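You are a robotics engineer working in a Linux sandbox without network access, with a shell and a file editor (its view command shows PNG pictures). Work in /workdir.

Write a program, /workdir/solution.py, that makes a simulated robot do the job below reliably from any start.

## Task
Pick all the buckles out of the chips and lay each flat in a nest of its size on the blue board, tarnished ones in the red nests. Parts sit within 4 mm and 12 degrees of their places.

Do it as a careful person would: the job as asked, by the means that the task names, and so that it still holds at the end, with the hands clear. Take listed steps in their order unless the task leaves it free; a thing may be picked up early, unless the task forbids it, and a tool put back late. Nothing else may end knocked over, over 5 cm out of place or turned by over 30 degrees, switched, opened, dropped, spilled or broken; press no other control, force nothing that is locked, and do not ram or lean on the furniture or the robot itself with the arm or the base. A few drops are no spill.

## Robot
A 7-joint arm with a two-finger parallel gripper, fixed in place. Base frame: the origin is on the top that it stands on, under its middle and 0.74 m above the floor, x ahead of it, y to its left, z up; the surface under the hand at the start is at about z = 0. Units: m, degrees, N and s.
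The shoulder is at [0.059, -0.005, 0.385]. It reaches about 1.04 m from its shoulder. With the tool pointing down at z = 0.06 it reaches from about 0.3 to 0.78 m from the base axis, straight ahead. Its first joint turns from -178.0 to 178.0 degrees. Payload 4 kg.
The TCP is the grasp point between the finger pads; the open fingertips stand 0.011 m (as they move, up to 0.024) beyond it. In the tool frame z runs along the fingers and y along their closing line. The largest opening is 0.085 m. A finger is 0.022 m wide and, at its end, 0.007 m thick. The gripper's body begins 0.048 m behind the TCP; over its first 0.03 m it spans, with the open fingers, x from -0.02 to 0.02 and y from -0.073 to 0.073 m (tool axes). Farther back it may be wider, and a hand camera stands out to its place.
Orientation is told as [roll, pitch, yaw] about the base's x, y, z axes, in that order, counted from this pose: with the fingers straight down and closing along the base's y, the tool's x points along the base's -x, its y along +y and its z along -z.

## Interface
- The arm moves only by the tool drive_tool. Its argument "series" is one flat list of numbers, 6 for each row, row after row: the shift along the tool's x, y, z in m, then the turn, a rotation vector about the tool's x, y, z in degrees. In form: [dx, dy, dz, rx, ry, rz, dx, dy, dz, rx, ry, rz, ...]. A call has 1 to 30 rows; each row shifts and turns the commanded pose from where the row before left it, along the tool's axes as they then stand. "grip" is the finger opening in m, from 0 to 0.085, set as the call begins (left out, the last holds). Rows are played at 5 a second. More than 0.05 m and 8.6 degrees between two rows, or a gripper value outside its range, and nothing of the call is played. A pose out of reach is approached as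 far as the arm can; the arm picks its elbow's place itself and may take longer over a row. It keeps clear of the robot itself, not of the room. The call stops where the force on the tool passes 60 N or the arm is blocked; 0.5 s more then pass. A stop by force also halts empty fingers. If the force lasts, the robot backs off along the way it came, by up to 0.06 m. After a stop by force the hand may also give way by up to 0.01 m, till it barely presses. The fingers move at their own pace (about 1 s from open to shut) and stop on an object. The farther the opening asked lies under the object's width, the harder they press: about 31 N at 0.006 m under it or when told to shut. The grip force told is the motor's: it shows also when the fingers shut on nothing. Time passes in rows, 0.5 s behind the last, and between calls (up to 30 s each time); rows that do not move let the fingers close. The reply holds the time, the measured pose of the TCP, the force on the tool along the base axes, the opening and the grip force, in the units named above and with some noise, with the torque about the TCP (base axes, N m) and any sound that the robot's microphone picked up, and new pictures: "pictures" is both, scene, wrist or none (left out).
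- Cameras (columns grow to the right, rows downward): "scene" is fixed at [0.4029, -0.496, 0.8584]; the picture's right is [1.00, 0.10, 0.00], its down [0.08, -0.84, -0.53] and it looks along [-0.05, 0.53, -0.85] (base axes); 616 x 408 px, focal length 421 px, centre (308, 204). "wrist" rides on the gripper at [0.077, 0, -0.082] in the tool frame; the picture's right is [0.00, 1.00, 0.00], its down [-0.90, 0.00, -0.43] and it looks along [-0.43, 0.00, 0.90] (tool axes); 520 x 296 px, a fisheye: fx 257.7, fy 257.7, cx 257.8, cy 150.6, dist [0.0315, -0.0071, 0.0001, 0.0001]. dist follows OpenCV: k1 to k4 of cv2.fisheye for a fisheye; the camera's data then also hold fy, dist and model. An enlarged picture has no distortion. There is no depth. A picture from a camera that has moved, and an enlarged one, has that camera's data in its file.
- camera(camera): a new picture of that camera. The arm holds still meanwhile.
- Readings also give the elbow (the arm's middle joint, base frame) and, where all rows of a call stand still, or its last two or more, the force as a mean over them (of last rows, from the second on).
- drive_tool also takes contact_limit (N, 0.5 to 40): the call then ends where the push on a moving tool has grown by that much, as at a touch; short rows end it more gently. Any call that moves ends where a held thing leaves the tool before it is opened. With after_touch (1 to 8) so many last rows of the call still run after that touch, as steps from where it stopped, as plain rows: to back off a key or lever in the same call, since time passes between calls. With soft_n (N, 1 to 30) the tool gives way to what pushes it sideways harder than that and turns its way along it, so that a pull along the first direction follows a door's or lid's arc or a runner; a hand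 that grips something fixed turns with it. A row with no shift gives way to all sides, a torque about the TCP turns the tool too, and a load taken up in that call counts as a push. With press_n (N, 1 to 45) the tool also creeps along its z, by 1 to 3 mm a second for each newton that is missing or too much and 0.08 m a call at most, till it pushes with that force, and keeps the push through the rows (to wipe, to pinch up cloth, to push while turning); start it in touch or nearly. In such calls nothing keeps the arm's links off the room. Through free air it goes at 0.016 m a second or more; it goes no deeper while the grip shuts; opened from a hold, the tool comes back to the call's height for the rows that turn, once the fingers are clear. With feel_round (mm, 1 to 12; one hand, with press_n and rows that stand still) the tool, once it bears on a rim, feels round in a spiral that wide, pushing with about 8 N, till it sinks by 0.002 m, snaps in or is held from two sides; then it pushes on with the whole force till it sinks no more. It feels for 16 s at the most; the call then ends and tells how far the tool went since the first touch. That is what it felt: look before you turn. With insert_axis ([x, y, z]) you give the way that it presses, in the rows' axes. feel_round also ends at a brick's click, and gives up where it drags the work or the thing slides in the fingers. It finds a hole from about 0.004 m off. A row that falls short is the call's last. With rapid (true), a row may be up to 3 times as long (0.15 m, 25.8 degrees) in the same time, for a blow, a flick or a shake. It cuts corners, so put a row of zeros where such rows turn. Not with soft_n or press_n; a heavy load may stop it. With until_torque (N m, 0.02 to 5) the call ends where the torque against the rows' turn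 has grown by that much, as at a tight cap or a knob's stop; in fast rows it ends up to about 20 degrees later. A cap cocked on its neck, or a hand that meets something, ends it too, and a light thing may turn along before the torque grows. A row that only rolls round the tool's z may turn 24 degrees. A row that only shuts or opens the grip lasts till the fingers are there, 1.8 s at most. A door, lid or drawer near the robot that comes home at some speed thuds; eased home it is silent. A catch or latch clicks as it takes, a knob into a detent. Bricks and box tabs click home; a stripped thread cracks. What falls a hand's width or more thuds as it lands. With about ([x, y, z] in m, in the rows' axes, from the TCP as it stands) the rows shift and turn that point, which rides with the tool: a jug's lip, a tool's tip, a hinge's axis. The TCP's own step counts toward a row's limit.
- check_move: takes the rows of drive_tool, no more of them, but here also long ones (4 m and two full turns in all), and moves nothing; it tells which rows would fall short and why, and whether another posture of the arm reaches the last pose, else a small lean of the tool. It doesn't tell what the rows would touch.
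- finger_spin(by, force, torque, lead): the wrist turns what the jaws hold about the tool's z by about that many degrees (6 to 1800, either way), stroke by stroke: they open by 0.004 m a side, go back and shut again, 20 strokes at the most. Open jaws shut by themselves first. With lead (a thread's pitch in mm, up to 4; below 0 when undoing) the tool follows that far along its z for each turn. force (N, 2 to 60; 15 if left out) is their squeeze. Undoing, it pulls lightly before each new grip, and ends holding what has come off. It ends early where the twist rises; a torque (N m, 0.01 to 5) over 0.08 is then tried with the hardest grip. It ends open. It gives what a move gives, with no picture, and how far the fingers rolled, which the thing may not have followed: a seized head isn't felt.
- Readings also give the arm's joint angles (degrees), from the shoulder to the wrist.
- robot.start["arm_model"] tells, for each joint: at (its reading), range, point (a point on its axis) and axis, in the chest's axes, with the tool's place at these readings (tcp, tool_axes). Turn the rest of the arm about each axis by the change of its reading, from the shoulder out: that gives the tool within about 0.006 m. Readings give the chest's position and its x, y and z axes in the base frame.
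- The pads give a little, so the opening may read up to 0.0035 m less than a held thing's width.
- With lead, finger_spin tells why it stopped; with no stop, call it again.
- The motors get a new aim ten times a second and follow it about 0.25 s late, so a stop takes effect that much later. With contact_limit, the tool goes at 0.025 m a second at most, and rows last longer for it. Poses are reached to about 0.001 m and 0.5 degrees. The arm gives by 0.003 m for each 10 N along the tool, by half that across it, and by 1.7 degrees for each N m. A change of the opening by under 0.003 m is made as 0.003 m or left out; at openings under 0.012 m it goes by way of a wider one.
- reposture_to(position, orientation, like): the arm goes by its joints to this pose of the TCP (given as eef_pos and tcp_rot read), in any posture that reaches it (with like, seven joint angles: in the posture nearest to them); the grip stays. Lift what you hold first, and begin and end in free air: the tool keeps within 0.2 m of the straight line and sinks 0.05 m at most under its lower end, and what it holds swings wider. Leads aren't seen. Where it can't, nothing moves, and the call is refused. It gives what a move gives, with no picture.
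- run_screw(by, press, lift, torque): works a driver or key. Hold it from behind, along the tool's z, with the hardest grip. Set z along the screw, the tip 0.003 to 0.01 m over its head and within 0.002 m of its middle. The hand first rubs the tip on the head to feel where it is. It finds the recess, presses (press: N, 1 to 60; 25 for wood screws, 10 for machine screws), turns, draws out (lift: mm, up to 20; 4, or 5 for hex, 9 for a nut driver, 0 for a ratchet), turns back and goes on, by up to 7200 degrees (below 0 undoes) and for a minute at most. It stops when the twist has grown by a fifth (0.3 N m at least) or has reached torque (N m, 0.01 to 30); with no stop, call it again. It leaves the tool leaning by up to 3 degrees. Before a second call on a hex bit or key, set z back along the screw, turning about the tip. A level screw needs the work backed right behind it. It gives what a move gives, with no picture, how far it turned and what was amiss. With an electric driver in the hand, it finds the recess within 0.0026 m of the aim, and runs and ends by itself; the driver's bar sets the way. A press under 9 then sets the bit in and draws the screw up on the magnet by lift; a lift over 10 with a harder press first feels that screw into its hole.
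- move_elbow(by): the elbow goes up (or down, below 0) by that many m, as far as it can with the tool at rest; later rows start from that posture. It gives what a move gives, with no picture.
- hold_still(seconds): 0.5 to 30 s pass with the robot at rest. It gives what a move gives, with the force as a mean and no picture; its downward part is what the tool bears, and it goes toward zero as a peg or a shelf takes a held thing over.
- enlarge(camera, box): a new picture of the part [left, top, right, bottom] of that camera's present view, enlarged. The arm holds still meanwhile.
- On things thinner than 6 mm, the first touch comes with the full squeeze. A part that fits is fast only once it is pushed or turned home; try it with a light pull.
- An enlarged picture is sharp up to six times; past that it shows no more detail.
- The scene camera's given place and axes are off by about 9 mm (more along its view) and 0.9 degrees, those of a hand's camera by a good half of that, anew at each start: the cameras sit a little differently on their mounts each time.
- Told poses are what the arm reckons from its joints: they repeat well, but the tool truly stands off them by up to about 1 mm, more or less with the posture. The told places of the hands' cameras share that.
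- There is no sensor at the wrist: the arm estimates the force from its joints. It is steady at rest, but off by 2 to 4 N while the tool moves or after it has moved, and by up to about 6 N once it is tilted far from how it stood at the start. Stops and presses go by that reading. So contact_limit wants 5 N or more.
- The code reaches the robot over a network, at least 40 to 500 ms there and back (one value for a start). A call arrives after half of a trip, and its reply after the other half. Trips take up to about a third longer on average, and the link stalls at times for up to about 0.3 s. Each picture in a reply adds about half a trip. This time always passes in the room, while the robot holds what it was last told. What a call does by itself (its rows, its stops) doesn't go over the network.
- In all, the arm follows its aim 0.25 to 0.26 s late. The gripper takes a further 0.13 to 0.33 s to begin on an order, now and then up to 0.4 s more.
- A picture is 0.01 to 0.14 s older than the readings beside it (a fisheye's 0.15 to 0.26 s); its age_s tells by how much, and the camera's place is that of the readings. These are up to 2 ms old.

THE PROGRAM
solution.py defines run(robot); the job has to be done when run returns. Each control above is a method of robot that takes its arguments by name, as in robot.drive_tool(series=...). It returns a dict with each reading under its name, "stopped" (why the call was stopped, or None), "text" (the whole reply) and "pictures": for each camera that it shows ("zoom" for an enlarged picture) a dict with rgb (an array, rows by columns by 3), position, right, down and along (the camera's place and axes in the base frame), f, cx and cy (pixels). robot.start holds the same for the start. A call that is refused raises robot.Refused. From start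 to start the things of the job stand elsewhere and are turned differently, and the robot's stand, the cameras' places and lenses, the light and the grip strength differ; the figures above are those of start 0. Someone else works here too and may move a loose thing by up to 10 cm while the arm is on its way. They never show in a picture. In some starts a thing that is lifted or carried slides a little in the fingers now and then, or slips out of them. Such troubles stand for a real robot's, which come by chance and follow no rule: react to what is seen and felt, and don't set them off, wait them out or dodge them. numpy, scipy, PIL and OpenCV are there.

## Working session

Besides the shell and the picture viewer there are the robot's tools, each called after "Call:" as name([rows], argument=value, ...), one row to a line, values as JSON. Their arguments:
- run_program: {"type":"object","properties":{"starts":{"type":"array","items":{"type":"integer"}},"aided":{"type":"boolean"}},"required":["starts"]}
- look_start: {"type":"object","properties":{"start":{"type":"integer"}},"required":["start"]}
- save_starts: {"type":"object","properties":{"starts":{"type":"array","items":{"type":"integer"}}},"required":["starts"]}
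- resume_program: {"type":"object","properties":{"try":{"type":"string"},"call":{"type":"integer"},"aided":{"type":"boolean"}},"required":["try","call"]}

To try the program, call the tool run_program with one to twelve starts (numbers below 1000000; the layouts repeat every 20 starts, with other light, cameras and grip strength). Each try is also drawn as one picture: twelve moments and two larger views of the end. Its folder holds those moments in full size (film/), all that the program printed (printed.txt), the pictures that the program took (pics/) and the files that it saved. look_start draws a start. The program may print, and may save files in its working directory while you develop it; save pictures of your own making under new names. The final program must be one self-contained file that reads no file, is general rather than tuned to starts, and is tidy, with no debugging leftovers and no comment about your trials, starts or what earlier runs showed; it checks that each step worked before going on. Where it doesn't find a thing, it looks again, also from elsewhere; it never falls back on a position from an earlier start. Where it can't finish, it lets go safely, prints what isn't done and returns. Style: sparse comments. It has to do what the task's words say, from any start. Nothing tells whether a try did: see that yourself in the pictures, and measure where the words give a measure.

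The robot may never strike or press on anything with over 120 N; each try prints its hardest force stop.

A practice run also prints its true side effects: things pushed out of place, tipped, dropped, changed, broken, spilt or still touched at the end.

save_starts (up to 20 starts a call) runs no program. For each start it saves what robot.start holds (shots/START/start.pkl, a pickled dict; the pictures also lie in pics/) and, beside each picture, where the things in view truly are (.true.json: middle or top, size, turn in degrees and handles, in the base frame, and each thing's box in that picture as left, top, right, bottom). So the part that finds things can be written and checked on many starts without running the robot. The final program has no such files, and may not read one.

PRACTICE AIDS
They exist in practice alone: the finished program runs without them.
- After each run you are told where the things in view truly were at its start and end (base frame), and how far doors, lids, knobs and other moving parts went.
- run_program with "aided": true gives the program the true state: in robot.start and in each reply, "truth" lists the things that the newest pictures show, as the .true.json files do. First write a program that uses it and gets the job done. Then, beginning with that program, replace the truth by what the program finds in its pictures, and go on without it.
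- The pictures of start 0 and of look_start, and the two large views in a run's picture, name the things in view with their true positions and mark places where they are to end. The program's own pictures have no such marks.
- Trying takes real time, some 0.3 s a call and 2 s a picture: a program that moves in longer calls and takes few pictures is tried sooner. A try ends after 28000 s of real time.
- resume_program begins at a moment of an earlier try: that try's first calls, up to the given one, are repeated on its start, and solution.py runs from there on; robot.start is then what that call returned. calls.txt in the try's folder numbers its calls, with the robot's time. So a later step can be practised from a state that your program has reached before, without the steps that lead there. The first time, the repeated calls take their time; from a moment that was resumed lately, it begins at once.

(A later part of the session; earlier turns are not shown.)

```bash
cd /workdir && ls && wc -l src/*.py && for s in 77 66 76; do echo "== $s"; grep ' P ' runs/018_start$s/log.txt | cut -c1-160; done
```

```text
ba0.py
build.py
cal.pkl
core.py
data.py
e1.py
e2.py
fitboard.py
fitbuckle.py
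fp.py
head.py
keep_011.py
kin.py
lg.sh
lh.sh
lib.py
m.py
pics
runs
shots
solution.py
src
src_011
src_014
src_016
start0
sub.py
t1.py
t10.py
t11.py
t12.py
t13.py
t14.py
t15.py
t16.py
t17.py
t18.py
t19.py
t2.py
t20.py
t21.py
t22.py
t23.py
t24.py
t25.py
t26.py
t27.py
t28.py
t29.py
t3.py
t30.py
t31.py
t32.py
t33.py
t34.py
t4.py
t5.py
t6.py
t7.py
t8.py
t9.py
truemount.pkl
v
why.py
x_chips.py
x_collect.py
x_exp.py
x_hard.py
x_tidy.py
  137 src/a_geometry.py
  130 src/b_robot.py
  177 src/c_view.py
  271 src/d_kit.py
  228 src/e_buckle.py
  246 src/f_arm.py
  175 src/g_grip.py
  563 src/h_job.py
 1927 total
== 77
  51 P ==== nest 0 skew 20 lean 58
  52 P free aim [ 6.5 41.8 27. ] got [ 5.6 43.7 26.7] F [0.6 0.9 3.1] gap 19.8 
  53 P small aim [ 6.5 41.8 26. ] got [ 5.6 43.2 25.8] F [1.5 0.4 2.5] gap 18.7 
  54 P small aim [ 6.5 41.8 27. ] got [ 5.6 43.2 25.9] F [1.2 0.4 2.7] gap 18.8 
  54 P small aim [ 6.5 41.8 27.6] got [ 5.6 43.5 26.7] F [ 1.1 -0.1  1.4] gap 19.8 
  55 P small aim [ 6.5 41.8 28.2] got [ 5.7 43.6 27.7] F [1.1 0.1 2.2] gap 20.2 
  55 P small aim [ 6.5 41.8 28.8] got [ 5.7 43.6 27.8] F [0.9 0.1 2.2] gap 20.2 
  56 P small aim [ 6.5 37.8 28.8] got [ 4.8 39.5 28.1] F [1.4 2.1 3. ] gap 18.6 
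  57 P small aim [ 6.5 37.8 26. ] got [ 4.8 39.6 25.3] F [1.8 0.4 2.5] gap 18.2 
  58 P small aim [ 6.5 41.8 26. ] got [ 5.3 43.3 25.3] F [0.9 1.2 1.9] gap 18.2 
  59 P back aim [ 6.5 39.8 27. ] got [ 5.3 41.8 26.2] F [0.4 0.4 2.2] gap 19.3 
  60 P down aim [ 6.5 39.8 22.5] got [ 5.3 41.8 21.9] F [2.  0.6 2.2] gap 14.8 
  62 P push aim [ 6.5 27.8 22.5] got [ 4.9 33.1 22.3] F [2.5 9.5 2.8] gap 15.4 
  63 P off aim [ 6.5 35.8 22.5] got [ 4.9 36.3 21.9] F [0.1 0.4 2.2] gap 14.6 
  64 P back aim [ 6.5 39.8 27. ] got [ 4.2 40.9 26.6] F [0.9 0.2 1.8] gap 19.3 
  65 P down aim [ 6.5 39.8 23.5] got [ 4.3 40.7 22.7] F [1.1 0.2 1.8] gap 15.4 
  66 P push aim [ 6.5 27.8 23.5] got [ 4.6 32.3 23.7] F [1.8 7.  2.3] gap 16.7 
  68 P off aim [ 6.5 35.8 23.5] got [ 5.  36.2 23.2] F [0.2 0.9 2. ] gap 15.9 
  68 P back aim [ 6.5 39.8 27. ] got [ 4.8 41.  27.2] F [0.1 1.7 3.1] gap 19.9 
  69 P down aim [ 6.5 39.8 24.1] got [ 5.  40.8 24.1] F [1.5 1.6 2.7] gap 16.8 
  71 P push aim [ 6.5 27.8 24.1] got [ 4.2 31.6 24.9] F [1.1 5.8 4.8] gap 17.4 
  72 P off aim [ 6.5 35.8 24.1] got [ 4.7 36.  24.1] F [2.  0.4 1.7] gap 16.8 
  73 P back aim [ 6.5 39.8 27. ] got [ 4.9 40.4 27.4] F [2.8 1.  2.1] gap 19.6 
  74 P down aim [ 6.5 39.8 24.7] got [ 4.9 40.2 25.2] F [2.1 1.7 1.5] gap 17.9 
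  75 P push aim [ 6.5 27.8 24.7] got [ 4.4 27.6 25. ] F [1.8 0.7 2.4] gap 14.8 
  77 P off aim [ 6.5 35.8 24.7] got [ 4.3 35.9 24.8] F [0.6 0.  2.8] gap 17.5 
  78 P back aim [ 6.5 39.8 27. ] got [ 4.6 39.7 27.1] F [1.4 0.3 1.6] gap 19.7 
  79 P down aim [ 6.5 39.8 25.3] got [ 4.5 39.5 26.1] F [2.3 0.6 0.6] gap 18.8 
  80 P push aim [ 6.5 27.8 25.3] got [ 4.1 28.2 25.7] F [1.9 1.1 2.6] gap 15.2 
  81 P off aim [ 6.5 35.8 25.3] got [ 4.7 35.5 26.5] F [ 1.9 -0.2  1.7] gap 18.4 
  83 P back aim [ 6.5 35.8 28. ] got [ 4.6 35.5 28.4] F [1.3 0.6 2.1] gap 17.0 
  84 P over aim [ 6.5 30.8 28. ] got [ 4.4 31.1 28.5] F [1.5 1.3 3.4] gap 15.2 
  86 P touch aim [ 6.5 30.8 22.5] got [ 4.6 30.9 24.9] F [1.3 1.3 8.1] gap 17.1 
  87 P up aim [ 6.5 30.8 27. ] got [ 4.5 30.9 27.3] F [0.8 2.2 1.6] gap 16.1 
  88 P in aim [ 6.5 29.8 26.5] got [ 3.8 30.  27.2] F [0.9 1.3 0.8] gap 16.1 
  89 P out aim [ 6.5 44.8 27. ] got [ 4.3 44.6 27.2] F [0.8 0.4 2. ] gap 19.9 
 105 P ==== nest 0 skew 0 lean 60
 106 P free aim [ 0. 42. 27.] got [-2.3 41.4 27.7] F [1.8 1.1 1.2] gap 11.3 
 108 P in aim [-0.  30.  26.5] got [-3.  30.  26.9] F [2.7 2.1 1.4] gap 2.2 
 109 P out aim [ 0. 45. 27.] got [-2.4 44.5 26.8] F [1.3 2.1 1.8] gap 14.3 
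 112 P ==== nest 0 skew 10 lean 55
 113 P free aim [ 6.2 41.8 27. ] got [ 3.5 42.  26.9] F [1.5 1.8 1.9] gap 16.3 
 115 P in aim [ 6.2 29.8 26.5] got [ 3.5 29.2 26. ] F [1.3 1.8 2. ] gap 4.4 
 117 P out aim [ 6.2 44.8 27. ] got [ 3.5 44.2 26.6] F [ 1.2 -0.4  1.6] gap 18.4 
 123 P ==== nest 1 skew -45 lean 63
 125 P free aim [-5.3 42.  27. ] got [-8.8 40.8 27.4] F [0.3 3.5 0.5] gap 10.8 
 126 P small aim [-5.3 42.  26. ] got [-8.4 40.5 25.9] F [1.1 2.5 0.4] gap 11.0 
 127 P small aim [-5.3 42.  27. ] got [-8.4 40.4 27.1] F [ 2.   2.2 -0.7] gap 11.1 
 127 P small aim [-5.3 42.  27.6] got [-8.3 40.5 27.1] F [ 1.8  1.8 -0.5] gap 11.1 
 128 P small aim [-5.3 42.  28.2] got [-8.4 40.7 27.8] F [ 2.   2.2 -1.1] gap 10.6 
 129 P small aim [-5.3 42.  28.8] got [-8.5 40.5 28.9] F [ 1.9  1.5 -0.4] gap 9.5 
 130 P small aim [-5.3 38.  28.8] got [-8.  36.9 28.4] F [0.3 1.8 0.3] gap 8.9 
 132 P small aim [-5.3 38.  26. ] got [-8.  36.9 26.1] F [0.5 2.1 0.6] gap 11.1 
 133 P small aim [-5.3 42.  26. ] got [-8.4 40.1 26.1] F [ 1.7  1.4 -0.4] gap 11.5 
 134 P back aim [-5.3 40.  27. ] got [-8.  38.9 27. ] F [0.1 2.5 0.1] gap 10.8 
 135 P down aim [-5.3 40.  22.5] got [-8.  39.1 22.9] F [ 0.9  1.6 -0.4] gap 10.0 
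 137 P push aim [-5.3 28.  22.5] got [-8.2 32.2 22.7] F [-0.5  9.8  1.7] gap 9.8 
 138 P off aim [-5.3 36.  22.5] got [-8.6 34.7 23.2] F [1.6 1.4 0.2] gap 10.3 
 140 P back aim [-5.3 40.  27. ] got [-8.6 38.1 26.9] F [1.5 1.5 0.6] gap 10.5 
 142 P down aim [-5.3 40.  23.5] got [-8.7 37.7 23.6] F [2.3 2.4 0.3] gap 10.7 
 144 P push aim [-5.3 28.  23.5] got [-8.3 31.5 23.5] F [-0.3 11.   0.1] gap 8.9 
 145 P off aim [-5.3 36.  23.5] got [-8.5 33.7 23.8] F [ 0.3  2.3 -1.2] gap 10.1 
 146 P back aim [-5.3 40.  27. ] got [-8.3 38.1 28. ] F [ 0.8  1.9 -0.8] gap 9.5 
 147 P down aim [-5.3 40.  24.1] got [-8.5 37.9 24.5] F [ 0.6  1.8 -0.3] gap 11.6 
 149 P push aim [-5.3 28.  24.1] got [-8.7 31.  24.2] F [-1.1 10.3  0.1] gap 8.0 
 151 P off aim [-5.3 36.  24.1] got [-8.9 33.4 24.7] F [ 0.7  2.1 -0.7] gap 9.1 
 152 P back aim [-5.3 40.  27. ] got [-8.9 37.6 27.3] F [0.8 2.7 0.7] gap 10.0 
 153 P down aim [-5.3 40.  24.7] got [-8.7 37.5 25.8] F [1.1 2.2 0.4] gap 11.1 
 155 P push aim [-5.3 28.  24.7] got [-8.9 25.8 25.2] F [2.1 2.5 0.8] gap 5.4 
 156 P off aim [-5.3 36.  24.7] got [-8.5 33.3 25.7] F [0.8 1.4 0.5] gap 8.7 
 157 P back aim [-5.3 40.  27. ] got [-8.7 37.6 28. ] F [ 0.8  3.3 -0.6] gap 9.3 
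 158 P down aim [-5.3 40.  25.3] got [-8.7 37.6 26.5] F [ 0.3  3.3 -0.9] gap 10.7 
 159 P push aim [-5.3 28.  25.3] got [-8.6 25.3 26.3] F [1.4 3.3 0.5] gap 4.3 
 161 P off aim [-5.3 36.  25.3] got [-8.9 33.  26.6] F [0.6 2.3 0.4] gap 7.8 
 162 P back aim [-5.3 36.  28. ] got [-9.  32.8 29.2] F [-0.   2.7  0.2] gap 6.5 
 163 P over aim [-5.3 31.  28. ] got [-9.1 27.7 29.3] F [0.7 2.7 0.1] gap 3.2 
 164 P touch aim [-5.3 31.  22.5] got [-9.2 28.  24.9] F [2.2 2.9 3.2] gap 6.3 
 166 P up aim [-5.3 31.  27. ] got [-9.  28.  28.5] F [ 1.1  3.1 -0.1] gap 3.7 
 167 P in aim [-5.3 30.  26.5] got [-8.6 26.7 27.5] F [ 0.8  2.1 -0.3] gap 3.8 
 168 P out aim [-5.3 45.  27. ] got [-9.2 41.7 28.1] F [0.3 2.1 0.1] gap 10.4 
 171 P ==== nest 1 skew -45 lean 57
 172 P free aim [-5.3 42.  27. ] got [-8.6 38.6 27.8] F [1.1 2.5 1.1] gap 6.7 
 175 P in aim [-5.3 30.  26.5] got [-8.8 26.3 26.9] F [0.9 2.3 0.6] gap 1.2 
 176 P out aim [-5.3 45.  27. ] got [-8.3 41.3 27.1] F [ 2.3  2.1 -0.8] gap 8.6 
 180 P ==== nest 1 skew -30 lean 60
 181 P free aim [-6.5 42.  27. ] got [-9.8 38.5 27. ] F [2.5 1.7 0.6] gap -20.2 
 184 P in aim [-6.5 30.  26.5] got [-9.1 28.1 26.7] F [0.7 2.5 0.9] gap -10.1 
 185 P out aim [-6.5 45.  27. ] got [-9.4 41.9 27.8] F [2.  1.5 0.1] gap -23.1 
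 217 P ==== nest 1 skew 30 lean 65
 219 P free aim [ 6.5 42.  27. ] got [ 5.7 44.3 27.4] F [1.5 1.2 1.3] gap 0.6 
 221 P in aim [ 6.5 30.  26.5] got [ 5.7 40.9 27.4] F [0.8 1.7 3.2] gap 0.6 
 223 P out aim [ 6.5 45.  27. ] got [ 5.4 55.9 27.6] F [0.7 0.3 1.7] gap 4.4 
== 66
  54 P ==== nest 0 skew 0 lean 64
  55 P free aim [-0. 42. 27.] got [-0.3 41.3 27. ] F [2.5 2.3 2.2] gap 12.3 
  56 P small aim [-0. 42. 26.] got [-0.5 41.5 25.7] F [2.6 2.5 2.8] gap 11.0 
  57 P small aim [-0. 42. 27.] got [-0.3 41.4 27.1] F [2.6 2.6 2.5] gap 12.3 
  57 P small aim [-0.  42.  27.6] got [-0.3 41.4 27. ] F [2.6 2.6 2.6] gap 12.3 
  58 P small aim [-0.  42.  28.2] got [-0.6 41.3 27.9] F [2.6 2.9 2.4] gap 11.5 
  58 P small aim [-0.  42.  28.8] got [-0.3 41.4 28.9] F [3.3 2.9 2.4] gap 10.6 
  60 P small aim [-0.  38.  28.8] got [-0.4 37.6 28.5] F [3.2 3.1 3. ] gap 9.3 
  60 P small aim [-0. 38. 26.] got [-0.5 37.8 25.9] F [2.9 2.2 3.8] gap 11.2 
  61 P small aim [-0. 42. 26.] got [-0.6 42.  26.2] F [2.2 0.8 3. ] gap 11.5 
  62 P back aim [-0. 40. 27.] got [ 0.2 39.8 26.8] F [1.3 1.8 2.8] gap 11.8 
  63 P down aim [-0.  40.  22.5] got [-0.5 39.5 22.3] F [1.9 1.  2.3] gap 7.6 
  64 P push aim [-0.  28.  22.5] got [-0.3 34.3 22.5] F [ 1.2 11.   3.3] gap 9.0 
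  65 P off aim [-0.  36.  22.5] got [-0.7 35.1 22.5] F [2.4 1.2 3.2] gap 7.3 
  67 P back aim [-0. 40. 27.] got [-0.6 39.3 27.3] F [1.6 1.8 2.6] gap 11.2 
  67 P down aim [-0.  40.  23.5] got [-0.5 39.2 23.7] F [2.  2.3 4.3] gap 8.5 
  69 P push aim [-0.  28.  23.5] got [-0.4 33.3 23.9] F [ 2.4 11.1  3.3] gap 9.1 
  70 P off aim [-0.  36.  23.5] got [-0.1 34.8 23.5] F [3.  1.7 2.7] gap 8.3 
  71 P back aim [-0. 40. 27.] got [-0.2 39.2 27.7] F [2.6 0.4 2.8] gap 10.8 
  71 P down aim [-0.  40.  24.1] got [-0.2 39.2 25. ] F [2.6 1.  3.9] gap 9.8 
  73 P push aim [-0.  28.  24.1] got [-0.9 27.6 24.9] F [1.2 3.4 1.8] gap 5.8 
  74 P off aim [-0.  36.  24.1] got [-0.7 34.8 25. ] F [1.7 1.6 2.4] gap 9.8 
  75 P back aim [-0. 40. 27.] got [-0.5 38.7 27.5] F [2.4 1.3 2.3] gap 10.7 
  76 P down aim [-0.  40.  24.7] got [-0.7 38.8 26. ] F [2.5 1.8 2.4] gap 10.8 
  78 P push aim [-0.  28.  24.7] got [ 0.3 27.3 26.2] F [3.2 1.8 2.1] gap 4.5 
  79 P off aim [-0.  36.  24.7] got [-0.3 34.2 26. ] F [1.9 1.2 2.9] gap 9.1 
  80 P back aim [-0. 40. 27.] got [-0.3 38.9 28.2] F [2.  1.6 1.5] gap 10.2 
  81 P down aim [-0.  40.  25.3] got [-0.6 39.1 26.7] F [2.3 1.5 2.7] gap 11.5 
  82 P push aim [-0.  28.  25.3] got [-0.1 27.2 27. ] F [1.7 2.8 2.2] gap 3.7 
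  84 P off aim [-0.  36.  25.3] got [-0.8 34.8 27.2] F [2.2 1.5 2.5] gap 9.1 
  85 P back aim [-0. 36. 28.] got [-0.8 34.9 29.8] F [2.6 2.3 2.7] gap 7.2 
  87 P over aim [-0. 31. 28.] got [-0.1 30.2 29.5] F [2.9 2.4 3.4] gap 4.0 
  88 P touch aim [-0.  31.  22.5] got [-0.1 30.  24.5] F [2.  3.1 3.8] gap 7.1 
  89 P up aim [-0. 31. 27.] got [-0.1 29.7 29.3] F [1.4 2.7 2.5] gap 3.6 
  90 P in aim [-0.  30.  26.5] got [-0.6 28.7 27.8] F [1.7 2.2 2.3] gap 3.7 
  91 P out aim [ 0. 45. 27.] got [ 0.1 43.9 28.9] F [1.3 0.1 2. ] gap 11.9 
  93 P ==== nest 0 skew 0 lean 58
  94 P free aim [ 0. 42. 27.] got [-0.9 41.1 28.9] F [1.  2.6 2.1] gap 7.9 
  96 P in aim [ 0.  30.  26.5] got [ 0.2 28.7 28.4] F [0.8 3.1 2.8] gap 0.1 
  97 P out aim [ 0. 45. 27.] got [-0.5 43.3 28.8] F [1.3 0.7 2.6] gap 9.3 
  99 P ==== nest 0 skew -5 lean 61
 100 P free aim [-4.4 41.7 27. ] got [-4.6 40.6 29.1] F [3.  2.5 2.4] gap -6.2 
 103 P in aim [-4.4 29.7 26.5] got [-4.2 29.1 28.4] F [2.3 1.9 1.6] gap -6.1 
 104 P out aim [-4.4 44.7 27. ] got [-4.3 43.7 28.5] F [2.1 0.6 2.2] gap -6.6 
 106 P ==== nest 0 skew 10 lean 64
 107 P free aim [ 6.2 41.8 27. ] got [ 6.1 41.2 28.7] F [2.5 4.  4.7] gap 10.7 
 109 P in aim [ 6.2 29.8 26.5] got [ 5.8 29.4 29. ] F [1.7 4.8 1.5] gap 1.8 
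 110 P out aim [ 6.2 44.8 27. ] got [ 5.7 43.8 29.5] F [1.5 1.2 2.2] gap 11.3 
 113 P ==== nest 1 skew 15 lean 66
 114 P free aim [ 6.6 41.8 27. ] got [ 6.5 42.  29.5] F [1.5 3.8 1.9] gap 6.0 
 115 P small aim [ 6.6 41.8 26. ] got [ 6.4 42.  28.5] F [2.5 3.7 2.1] gap 5.9 
 116 P small aim [ 6.6 41.8 27. ] got [ 6.4 42.  29.5] F [2.8 3.3 1.4] gap 6.1 
 117 P small aim [ 6.6 41.8 27.6] got [ 6.3 41.9 30.4] F [2.8 3.6 1.2] gap 6.3 
 118 P small aim [ 6.6 41.8 28.2] got [ 6.3 41.8 30.3] F [3.  3.5 1.1] gap 6.4 
 118 P small aim [ 6.6 41.8 28.8] got [ 6.8 41.2 31.5] F [2.  3.  1.3] gap 6.3 
 119 P small aim [ 6.6 37.8 28.8] got [ 7.  37.2 31.2] F [1.6 3.1 2. ] gap 7.1 
 120 P small aim [ 6.6 37.8 26. ] got [ 6.8 37.3 28.7] F [1.4 3.5 2.9] gap 7.1 
 121 P small aim [ 6.6 41.8 26. ] got [ 6.5 41.2 27.8] F [1.6 2.7 3.5] gap 6.1 
 122 P back aim [ 6.6 39.8 27. ] got [ 6.7 38.8 29. ] F [2.7 2.5 3.1] gap 6.9 
 123 P down aim [ 6.6 39.8 22.5] got [ 6.4 39.1 24.4] F [2.4 1.9 3.9] gap 5.4 
 125 P push aim [ 6.6 27.8 22.5] got [ 6.8 27.5 25. ] F [2.2 2.8 3.6] gap 5.8 
 127 P off aim [ 6.6 35.8 22.5] got [ 6.6 35.1 24.7] F [0.5 0.9 2.3] gap 5.5 
 128 P back aim [ 6.6 39.8 27. ] got [ 6.6 39.  29.4] F [0.6 1.9 1.4] gap 7.2 
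 129 P down aim [ 6.6 39.8 23.5] got [ 6.6 38.9 26.2] F [2.  2.1 2.5] gap 6.8 
 130 P push aim [ 6.6 27.8 23.5] got [ 7.1 27.7 26. ] F [2.5 2.3 3.1] gap 5.4 
 132 P off aim [ 6.6 35.8 23.5] got [ 7.1 35.2 26.1] F [2.1 0.8 2. ] gap 6.9 
 133 P back aim [ 6.6 39.8 27. ] got [ 6.7 39.  29.1] F [1.  1.5 3. ] gap 7.1 
 135 P down aim [ 6.6 39.8 24.1] got [ 6.9 38.8 26.8] F [1.7 2.5 3.1] gap 6.6 
 136 P push aim [ 6.6 27.8 24.1] got [ 7.3 27.5 26.6] F [0.7 3.5 2. ] gap 4.9 
 138 P off aim [ 6.6 35.8 24.1] got [ 7.8 35.  27.1] F [0.7 2.4 1.5] gap 6.8 
 139 P back aim [ 6.6 39.8 27. ] got [ 7.3 39.1 30.2] F [1.8 1.6 0.6] gap 6.6 
 140 P down aim [ 6.6 39.8 24.7] got [ 7.1 39.1 27.5] F [1.  1.7 2.4] gap 6.4 
 142 P push aim [ 6.6 27.8 24.7] got [ 7.4 27.  27.9] F [0.3 3.7 1.8] gap 3.6 
 144 P off aim [ 6.6 35.8 24.7] got [ 6.9 34.8 27.6] F [2.2 1.1 3.1] gap 6.8 
 145 P back aim [ 6.6 39.8 27. ] got [ 6.6 39.  30.4] F [2.  0.2 1.7] gap 7.3 
 146 P down aim [ 6.6 39.8 25.3] got [ 6.9 39.  28.2] F [1.9 1.4 1.9] gap 6.8 
 148 P push aim [ 6.6 27.8 25.3] got [ 7.1 27.4 28.7] F [2.4 3.1 2.8] gap 2.8 
 149 P off aim [ 6.6 35.8 25.3] got [ 6.8 35.  28.8] F [2.8 1.7 2.4] gap 6.4 
 150 P back aim [ 6.6 35.8 28. ] got [ 7.2 35.1 31.3] F [2.4 1.9 1.5] gap 5.9 
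 151 P over aim [ 6.6 30.8 28. ] got [ 7.5 29.9 31.6] F [0.5 2.9 2.1] gap 0.7 
 152 P touch aim [ 6.6 30.8 22.5] got [ 7.6 30.1 26.4] F [1.9 2.7 1.7] gap 5.2 
 153 P up aim [ 6.6 30.8 27. ] got [ 7.7 29.8 30.4] F [1.9 2.8 2.1] gap 1.2 
 154 P in aim [ 6.6 29.8 26.5] got [ 8.2 28.7 30.3] F [1.3 2.5 2.3] gap 1.2 
 155 P out aim [ 6.6 44.8 27. ] got [ 7.5 43.8 30.4] F [0.8 1.5 2. ] gap 5.1 
 157 P ==== nest 1 skew 15 lean 61
 159 P free aim [ 6.6 41.8 27. ] got [ 8.  40.9 30.8] F [1.5 2.7 2.8] gap 7.5 
 161 P in aim [ 6.6 29.8 26.5] got [ 8.3 29.1 30. ] F [0.3 3.  2.4] gap -0.3 
 162 P out aim [ 6.6 44.8 27. ] got [ 8.1 44.1 31. ] F [2.2 1.  1.8] gap 8.3 
 165 P ==== nest 1 skew 25 lean 63
 166 P free aim [ 6.2 41.7 27. ] got [ 7.6 41.4 30.9] F [0.7 3.7 2.5] gap 7.0 
 168 P in aim [ 6.2 29.7 26.5] got [ 8.  29.2 29.3] F [1.8 3.7 2.1] gap -0.4 
 169 P out aim [ 6.2 44.7 27. ] got [ 7.8 43.5 29.8] F [-0.8  1.7  1.1] gap 9.1 
 172 P ==== nest 1 skew 5 lean 64
 174 P free aim [ 4.4 41.7 27. ] got [ 5.5 40.7 29.9] F [2.7 2.5 4.5] gap -36.2 
 176 P in aim [ 4.4 29.7 26.5] got [ 5.1 29.1 30.3] F [2.3 3.4 1.9] gap -34.4 
 177 P out aim [ 4.4 44.7 27. ] got [ 5.3 43.4 30.7] F [0.9 1.2 2.9] gap -36.1 
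== 76
  55 P ==== nest 0 skew 0 lean 64
  56 P free aim [-0. 42. 27.] got [-0.3 42.7 27. ] F [-0.7  1.7 -1. ] gap 12.1 
  57 P small aim [-0. 42. 26.] got [-0.5 42.8 26.1] F [-1.   1.8 -0.8] gap 11.2 
  58 P small aim [-0. 42. 27.] got [-0.4 42.8 27.1] F [-1.6  2.4 -1.5] gap 12.2 
  59 P small aim [-0.  42.  27.6] got [-0.4 42.7 27. ] F [-1.6  2.5 -1.6] gap 12.1 
  60 P small aim [-0.  42.  28.2] got [-0.5 42.9 28.2] F [-1.7  2.5 -1.4] gap 12.0 
  61 P small aim [-0.  42.  28.8] got [-0.4 42.7 29.1] F [-1.8  2.5 -0.8] gap 11.1 
  62 P small aim [ 0.  38.  28.8] got [-0.3 38.7 28.6] F [-0.7  2.7 -0.6] gap 9.9 
  63 P small aim [ 0. 38. 26.] got [-0.2 38.6 25.9] F [-0.7  1.8 -1.3] gap 11.0 
  64 P small aim [-0. 42. 26.] got [ 0.  42.6 26.3] F [-0.9  2.  -1.8] gap 11.4 
  64 P back aim [ 0. 40. 27.] got [-0.9 41.2 27.1] F [-0.9  2.2 -1.2] gap 12.2 
  66 P down aim [ 0.  40.  22.5] got [-0.4 40.1 23. ] F [-1.5  1.4 -0.7] gap 8.1 
  67 P push aim [ 0.  28.  22.5] got [-0.3 33.9 22.4] F [ 0.6  9.  -0.9] gap 8.7 
  68 P off aim [ 0.  36.  22.5] got [-0.4 36.5 22.4] F [-0.8  2.4 -1.7] gap 7.2 
  69 P back aim [ 0. 40. 27.] got [-0.2 39.8 27.1] F [-1.1  1.6 -1.1] gap 11.7 
  70 P down aim [ 0.  40.  23.5] got [-0.2 40.1 23.4] F [-0.1  1.4 -2.2] gap 8.2 
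  72 P push aim [ 0.  28.  23.5] got [-0.4 32.6 23.8] F [ 1.3  8.8 -0.6] gap 8.8 
  73 P off aim [ 0.  36.  23.5] got [-0.5 35.2 23.3] F [-0.7  1.8 -2.5] gap 8.1 
  75 P back aim [ 0. 40. 27.] got [-0.7 39.9 26.9] F [-0.6  1.4 -1.3] gap 11.7 
  76 P down aim [ 0.  40.  24.1] got [-0.5 39.9 24.7] F [-0.5  2.3 -2.2] gap 9.5 
  78 P push aim [ 0.  28.  24.1] got [-0.3 32.3 24.7] F [-0.3  9.8 -1.1] gap 7.9 
  79 P off aim [ 0.  36.  24.1] got [-0.4 35.6 24.1] F [-0.5  1.8 -1.2] gap 8.9 
  80 P back aim [ 0. 40. 27.] got [-0.7 39.9 27.3] F [-1.   1.9 -1.3] gap 11.6 
  82 P down aim [ 0.  40.  24.7] got [-0.7 39.6 25.3] F [-1.5  1.7 -1.5] gap 10.1 
  83 P push aim [ 0.  28.  24.7] got [-0.5 28.1 25. ] F [-0.8  3.  -2. ] gap 5.9 
  85 P off aim [ 0.  36.  24.7] got [-0.9 35.1 25.1] F [-1.6  2.2 -1.2] gap 9.9 
  86 P back aim [ 0. 40. 27.] got [-0.4 39.6 27.2] F [-0.5  1.5 -1.3] gap 11.5 
  87 P down aim [ 0.  40.  25.3] got [-0.4 39.6 26.1] F [-1.   1.5 -1.3] gap 10.9 
  88 P push aim [ 0.  28.  25.3] got [-0.3 28.  25.6] F [-1.3  2.5 -0.7] gap 5.3 
  90 P off aim [ 0.  36.  25.3] got [ 0.  35.  25.8] F [-2.1  1.7 -1.4] gap 9.9 
  91 P back aim [ 0. 36. 28.] got [-0.1 35.1 28.4] F [-0.   1.  -2.8] gap 8.5 
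  92 P over aim [-0. 31. 28.] got [-0.6 29.9 28.4] F [-0.7  2.8 -1.4] gap 4.2 
  93 P touch aim [-0.  31.  22.5] got [-0.6 30.4 24.7] F [-0.5  2.1  5.2] gap 7.4 
  95 P up aim [-0. 31. 27.] got [-0.6 30.4 26.7] F [-1.1  2.5 -2.1] gap 5.6 
  96 P in aim [-0.  30.  26.5] got [-0.2 29.1 27. ] F [-1.3  3.  -1.3] gap 4.5 
  97 P in aim [ 0.  26.  26.5] got [-0.7 25.4 26.5] F [-1.2  1.5 -0.7] gap 4.1 
  98 P in aim [-0.  22.  26.5] got [-0.4 21.1 27.1] F [-1.   3.1 -1.1] gap 1.3 
  99 P in aim [-0.  20.  26.5] got [-0.1 19.4 26.8] F [-2.  2. -1.] gap 0.7 
 100 P in aim [-0.  18.  26.5] got [ 0.2 17.6 26.7] F [-1.6  1.3 -1.3] gap 0.8 
 101 P in aim [ 0.  16.  26.5] got [-0.5 16.6 26.5] F [-1.6  0.8 -1.4] gap 1.0 
 102 P in aim [ 0.  14.  26.5] got [-0.5 16.5 26.5] F [-1.4  0.9 -1.4] gap 1.0 
 103 P out aim [-0. 45. 27.] got [ 0.3 47.8 27.6] F [ 0.3  1.2 -0.4] gap 12.4 
 105 P ==== nest 0 skew 0 lean 58
 106 P free aim [-0. 42. 27.] got [ 0.  44.3 27.6] F [-0.5  2.1 -0.3] gap 10.9 
 108 P in aim [-0.  30.  26.5] got [-0.2 33.  26.8] F [-0.8  1.6 -0.7] gap 3.1 
 110 P out aim [-0. 45. 27.] got [-0.4 46.9 27.4] F [-0.8  1.9 -0.3] gap 12.3 
 112 P ==== nest 0 skew -5 lean 61
 113 P free aim [-4.4 41.7 27. ] got [-4.8 44.2 27.4] F [-1.4  1.3 -0.3] gap 1.8 
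 116 P in aim [-4.4 29.7 26.5] got [-3.7 32.7 26.9] F [-0.7  1.4 -1.1] gap 1.5 
 118 P out aim [-4.4 44.7 27. ] got [-4.  47.4 27.1] F [-1.9  1.7  0. ] gap 1.0 
 120 P ==== nest 0 skew 10 lean 64
 122 P free aim [ 6.2 41.8 27. ] got [ 6.6 44.5 27.3] F [-0.8  1.5 -0.2] gap 12.3 
 124 P in aim [ 6.2 29.8 26.5] got [ 6.1 32.7 27.7] F [-1.   1.9 -0.7] gap 5.0 
 126 P out aim [ 6.2 44.8 27. ] got [ 6.5 47.6 27.7] F [-1.3  1.2 -1.3] gap 12.8 
 129 P ==== nest 1 skew 15 lean 66
 130 P free aim [ 6.6 41.8 27. ] got [ 6.4 44.5 27.9] F [-1.   1.8 -0.5] gap 9.0 
 131 P small aim [ 6.6 41.8 26. ] got [ 6.3 44.5 26.7] F [-0.5  2.1 -0.1] gap 7.8 
 133 P small aim [ 6.6 41.8 27. ] got [ 6.4 44.8 27.8] F [-0.7  2.3 -1. ] gap 8.9 
 134 P small aim [ 6.6 41.8 27.6] got [ 6.6 44.6 28.9] F [-0.1  1.9 -1.8] gap 10.0 
 135 P small aim [ 6.6 41.8 28.2] got [ 6.6 44.6 28.8] F [-0.2  1.9 -1.8] gap 9.9 
 136 P small aim [ 6.6 41.8 28.8] got [ 6.6 44.8 30.1] F [ 0.1  1.4 -1.6] gap 11.2 
 138 P small aim [ 6.6 37.8 28.8] got [ 6.5 40.5 29.6] F [ 0.2  1.2 -2.2] gap 10.2 
 139 P small aim [ 6.6 37.8 26. ] got [ 6.7 40.6 27.1] F [-0.5  1.5 -1. ] gap 8.2 
 140 P small aim [ 6.6 41.8 26. ] got [ 6.9 43.9 26.9] F [-0.4  2.1 -1. ] gap 8.0 
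 142 P back aim [ 6.6 39.8 27. ] got [ 6.2 42.7 27.4] F [-0.9  2.1 -1.8] gap 8.5 
 143 P down aim [ 6.6 39.8 22.5] got [ 6.3 42.5 22.5] F [-0.8  1.6 -0.4] gap 3.6 
 144 P push aim [ 6.6 27.8 22.5] got [ 6.3 32.3 23.5] F [-1.1  5.3 -0.5] gap 5.2 
 146 P off aim [ 6.6 35.8 22.5] got [ 6.6 38.4 23.1] F [-1.3  1.  -1. ] gap 4.2 
 147 P back aim [ 6.6 39.8 27. ] got [ 6.7 42.3 27.7] F [-0.9  1.7 -0.9] gap 8.8 
 148 P down aim [ 6.6 39.8 23.5] got [ 6.8 42.1 23.6] F [-0.8  1.6 -0.9] gap 4.7 
 150 P push aim [ 6.6 27.8 23.5] got [ 6.7 32.5 23.6] F [-0.4  4.3 -0.5] gap 5.3 
 151 P off aim [ 6.6 35.8 23.5] got [ 6.9 37.6 24.1] F [-0.7  2.4  0.4] gap 5.2 
 152 P back aim [ 6.6 39.8 27. ] got [ 6.6 41.9 27.5] F [-2.   1.6 -1.4] gap 8.6 
 153 P down aim [ 6.6 39.8 24.1] got [ 6.4 41.8 24.8] F [-0.8  1.9 -2.2] gap 5.9 
 155 P push aim [ 6.6 27.8 24.1] got [ 7.2 30.2 24.7] F [-0.4  2.3  0.2] gap 5.8 
 156 P off aim [ 6.6 35.8 24.1] got [ 7.2 37.5 24.8] F [-1.4  1.7 -0.6] gap 5.9 
 157 P back aim [ 6.6 39.8 27. ] got [ 7.  41.7 27.4] F [-0.9  1.4  0. ] gap 8.5 
 159 P down aim [ 6.6 39.8 24.7] got [ 6.9 41.8 25.4] F [-0.8  1.5  1.1] gap 6.5 
 160 P push aim [ 6.6 27.8 24.7] got [ 6.4 29.8 25.2] F [ 0.2  2.  -0.8] gap 6.2 
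 161 P off aim [ 6.6 35.8 24.7] got [ 6.5 37.  24.9] F [-0.1  2.2 -0.3] gap 6.0 
 162 P back aim [ 6.6 39.8 27. ] got [ 6.8 41.1 27.6] F [ 0.2  2.1 -1.5] gap 8.7 
 163 P down aim [ 6.6 39.8 25.3] got [ 6.6 41.2 26.2] F [-0.8  2.4 -1.7] gap 7.3 
 164 P push aim [ 6.6 27.8 25.3] got [ 6.4 29.2 25.6] F [-0.3  2.5 -1. ] gap 5.8 
 165 P off aim [ 6.6 35.8 25.3] got [ 6.5 36.8 26.2] F [-1.   1.6  0. ] gap 7.3 
 166 P back aim [ 6.6 35.8 28. ] got [ 6.4 37.  28.7] F [-0.6  1.3 -0.2] gap 8.4 
 167 P over aim [ 6.6 30.8 28. ] got [ 6.2 31.6 28.5] F [ 0.6  2.2 -0.6] gap 3.9 
 169 P touch aim [ 6.6 30.8 22.5] got [ 6.9 31.3 24.6] F [0.1 1.7 2.5] gap 5.4 
 170 P up aim [ 6.6 30.8 27. ] got [ 6.9 31.5 28. ] F [-0.9  1.5 -1. ] gap 4.2 
 171 P in aim [ 6.6 29.8 26.5] got [ 6.9 31.4 28. ] F [-0.9  1.5 -0.9] gap 4.1 
 172 P out aim [ 6.6 44.8 27. ] got [ 7.3 45.4 28.2] F [-0.6  1.7 -1.6] gap 9.3 
 175 P ==== nest 1 skew 15 lean 61
 177 P free aim [ 6.6 41.8 27. ] got [ 7.4 43.1 28.3] F [-0.3  2.5 -0.2] gap 10.7 
 179 P in aim [ 6.6 29.8 26.5] got [ 7.8 31.2 27.9] F [-0.   2.4 -0.1] gap 1.6 
 180 P out aim [ 6.6 44.8 27. ] got [ 7.8 46.1 28. ] F [-1.6  1.6 -0.9] gap 12.4 
 184 P ==== nest 1 skew 25 lean 63
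 185 P free aim [ 6.2 41.7 27. ] got [ 7.1 43.1 28.1] F [-0.1  2.4  0.2] gap 9.1 
 188 P in aim [ 6.2 29.7 26.5] got [ 7.1 31.1 26.5] F [-2.2  2.3 -0.7] gap 1.6 
 189 P in aim [ 6.2 25.7 26.5] got [ 7.3 27.  27. ] F [-0.7  2.3 -1.2] gap -2.5 
 190 P in aim [ 6.2 21.7 26.5] got [ 7.6 25.6 26.7] F [-0.7  2.1  0.4] gap -3.9 
 192 P out aim [ 6.2 44.7 27. ] got [ 7.7 48.9 27.2] F [-0.9  1.9  0. ] gap 14.1 
 196 P ==== nest 1 skew 5 lean 64
 197 P free aim [ 4.4 41.7 27. ] got [ 5.5 45.7 26.9] F [-1.   2.1 -0.7] gap -29.0 
 199 P in aim [ 4.4 29.7 26.5] got [ 4.3 34.3 27.3] F [-1.1  1.8  0.4] gap -27.0 
 201 P out aim [ 4.4 44.7 27. ] got [ 4.8 48.4 27.1] F [-1.5  2.3 -1.7] gap -28.8 
```

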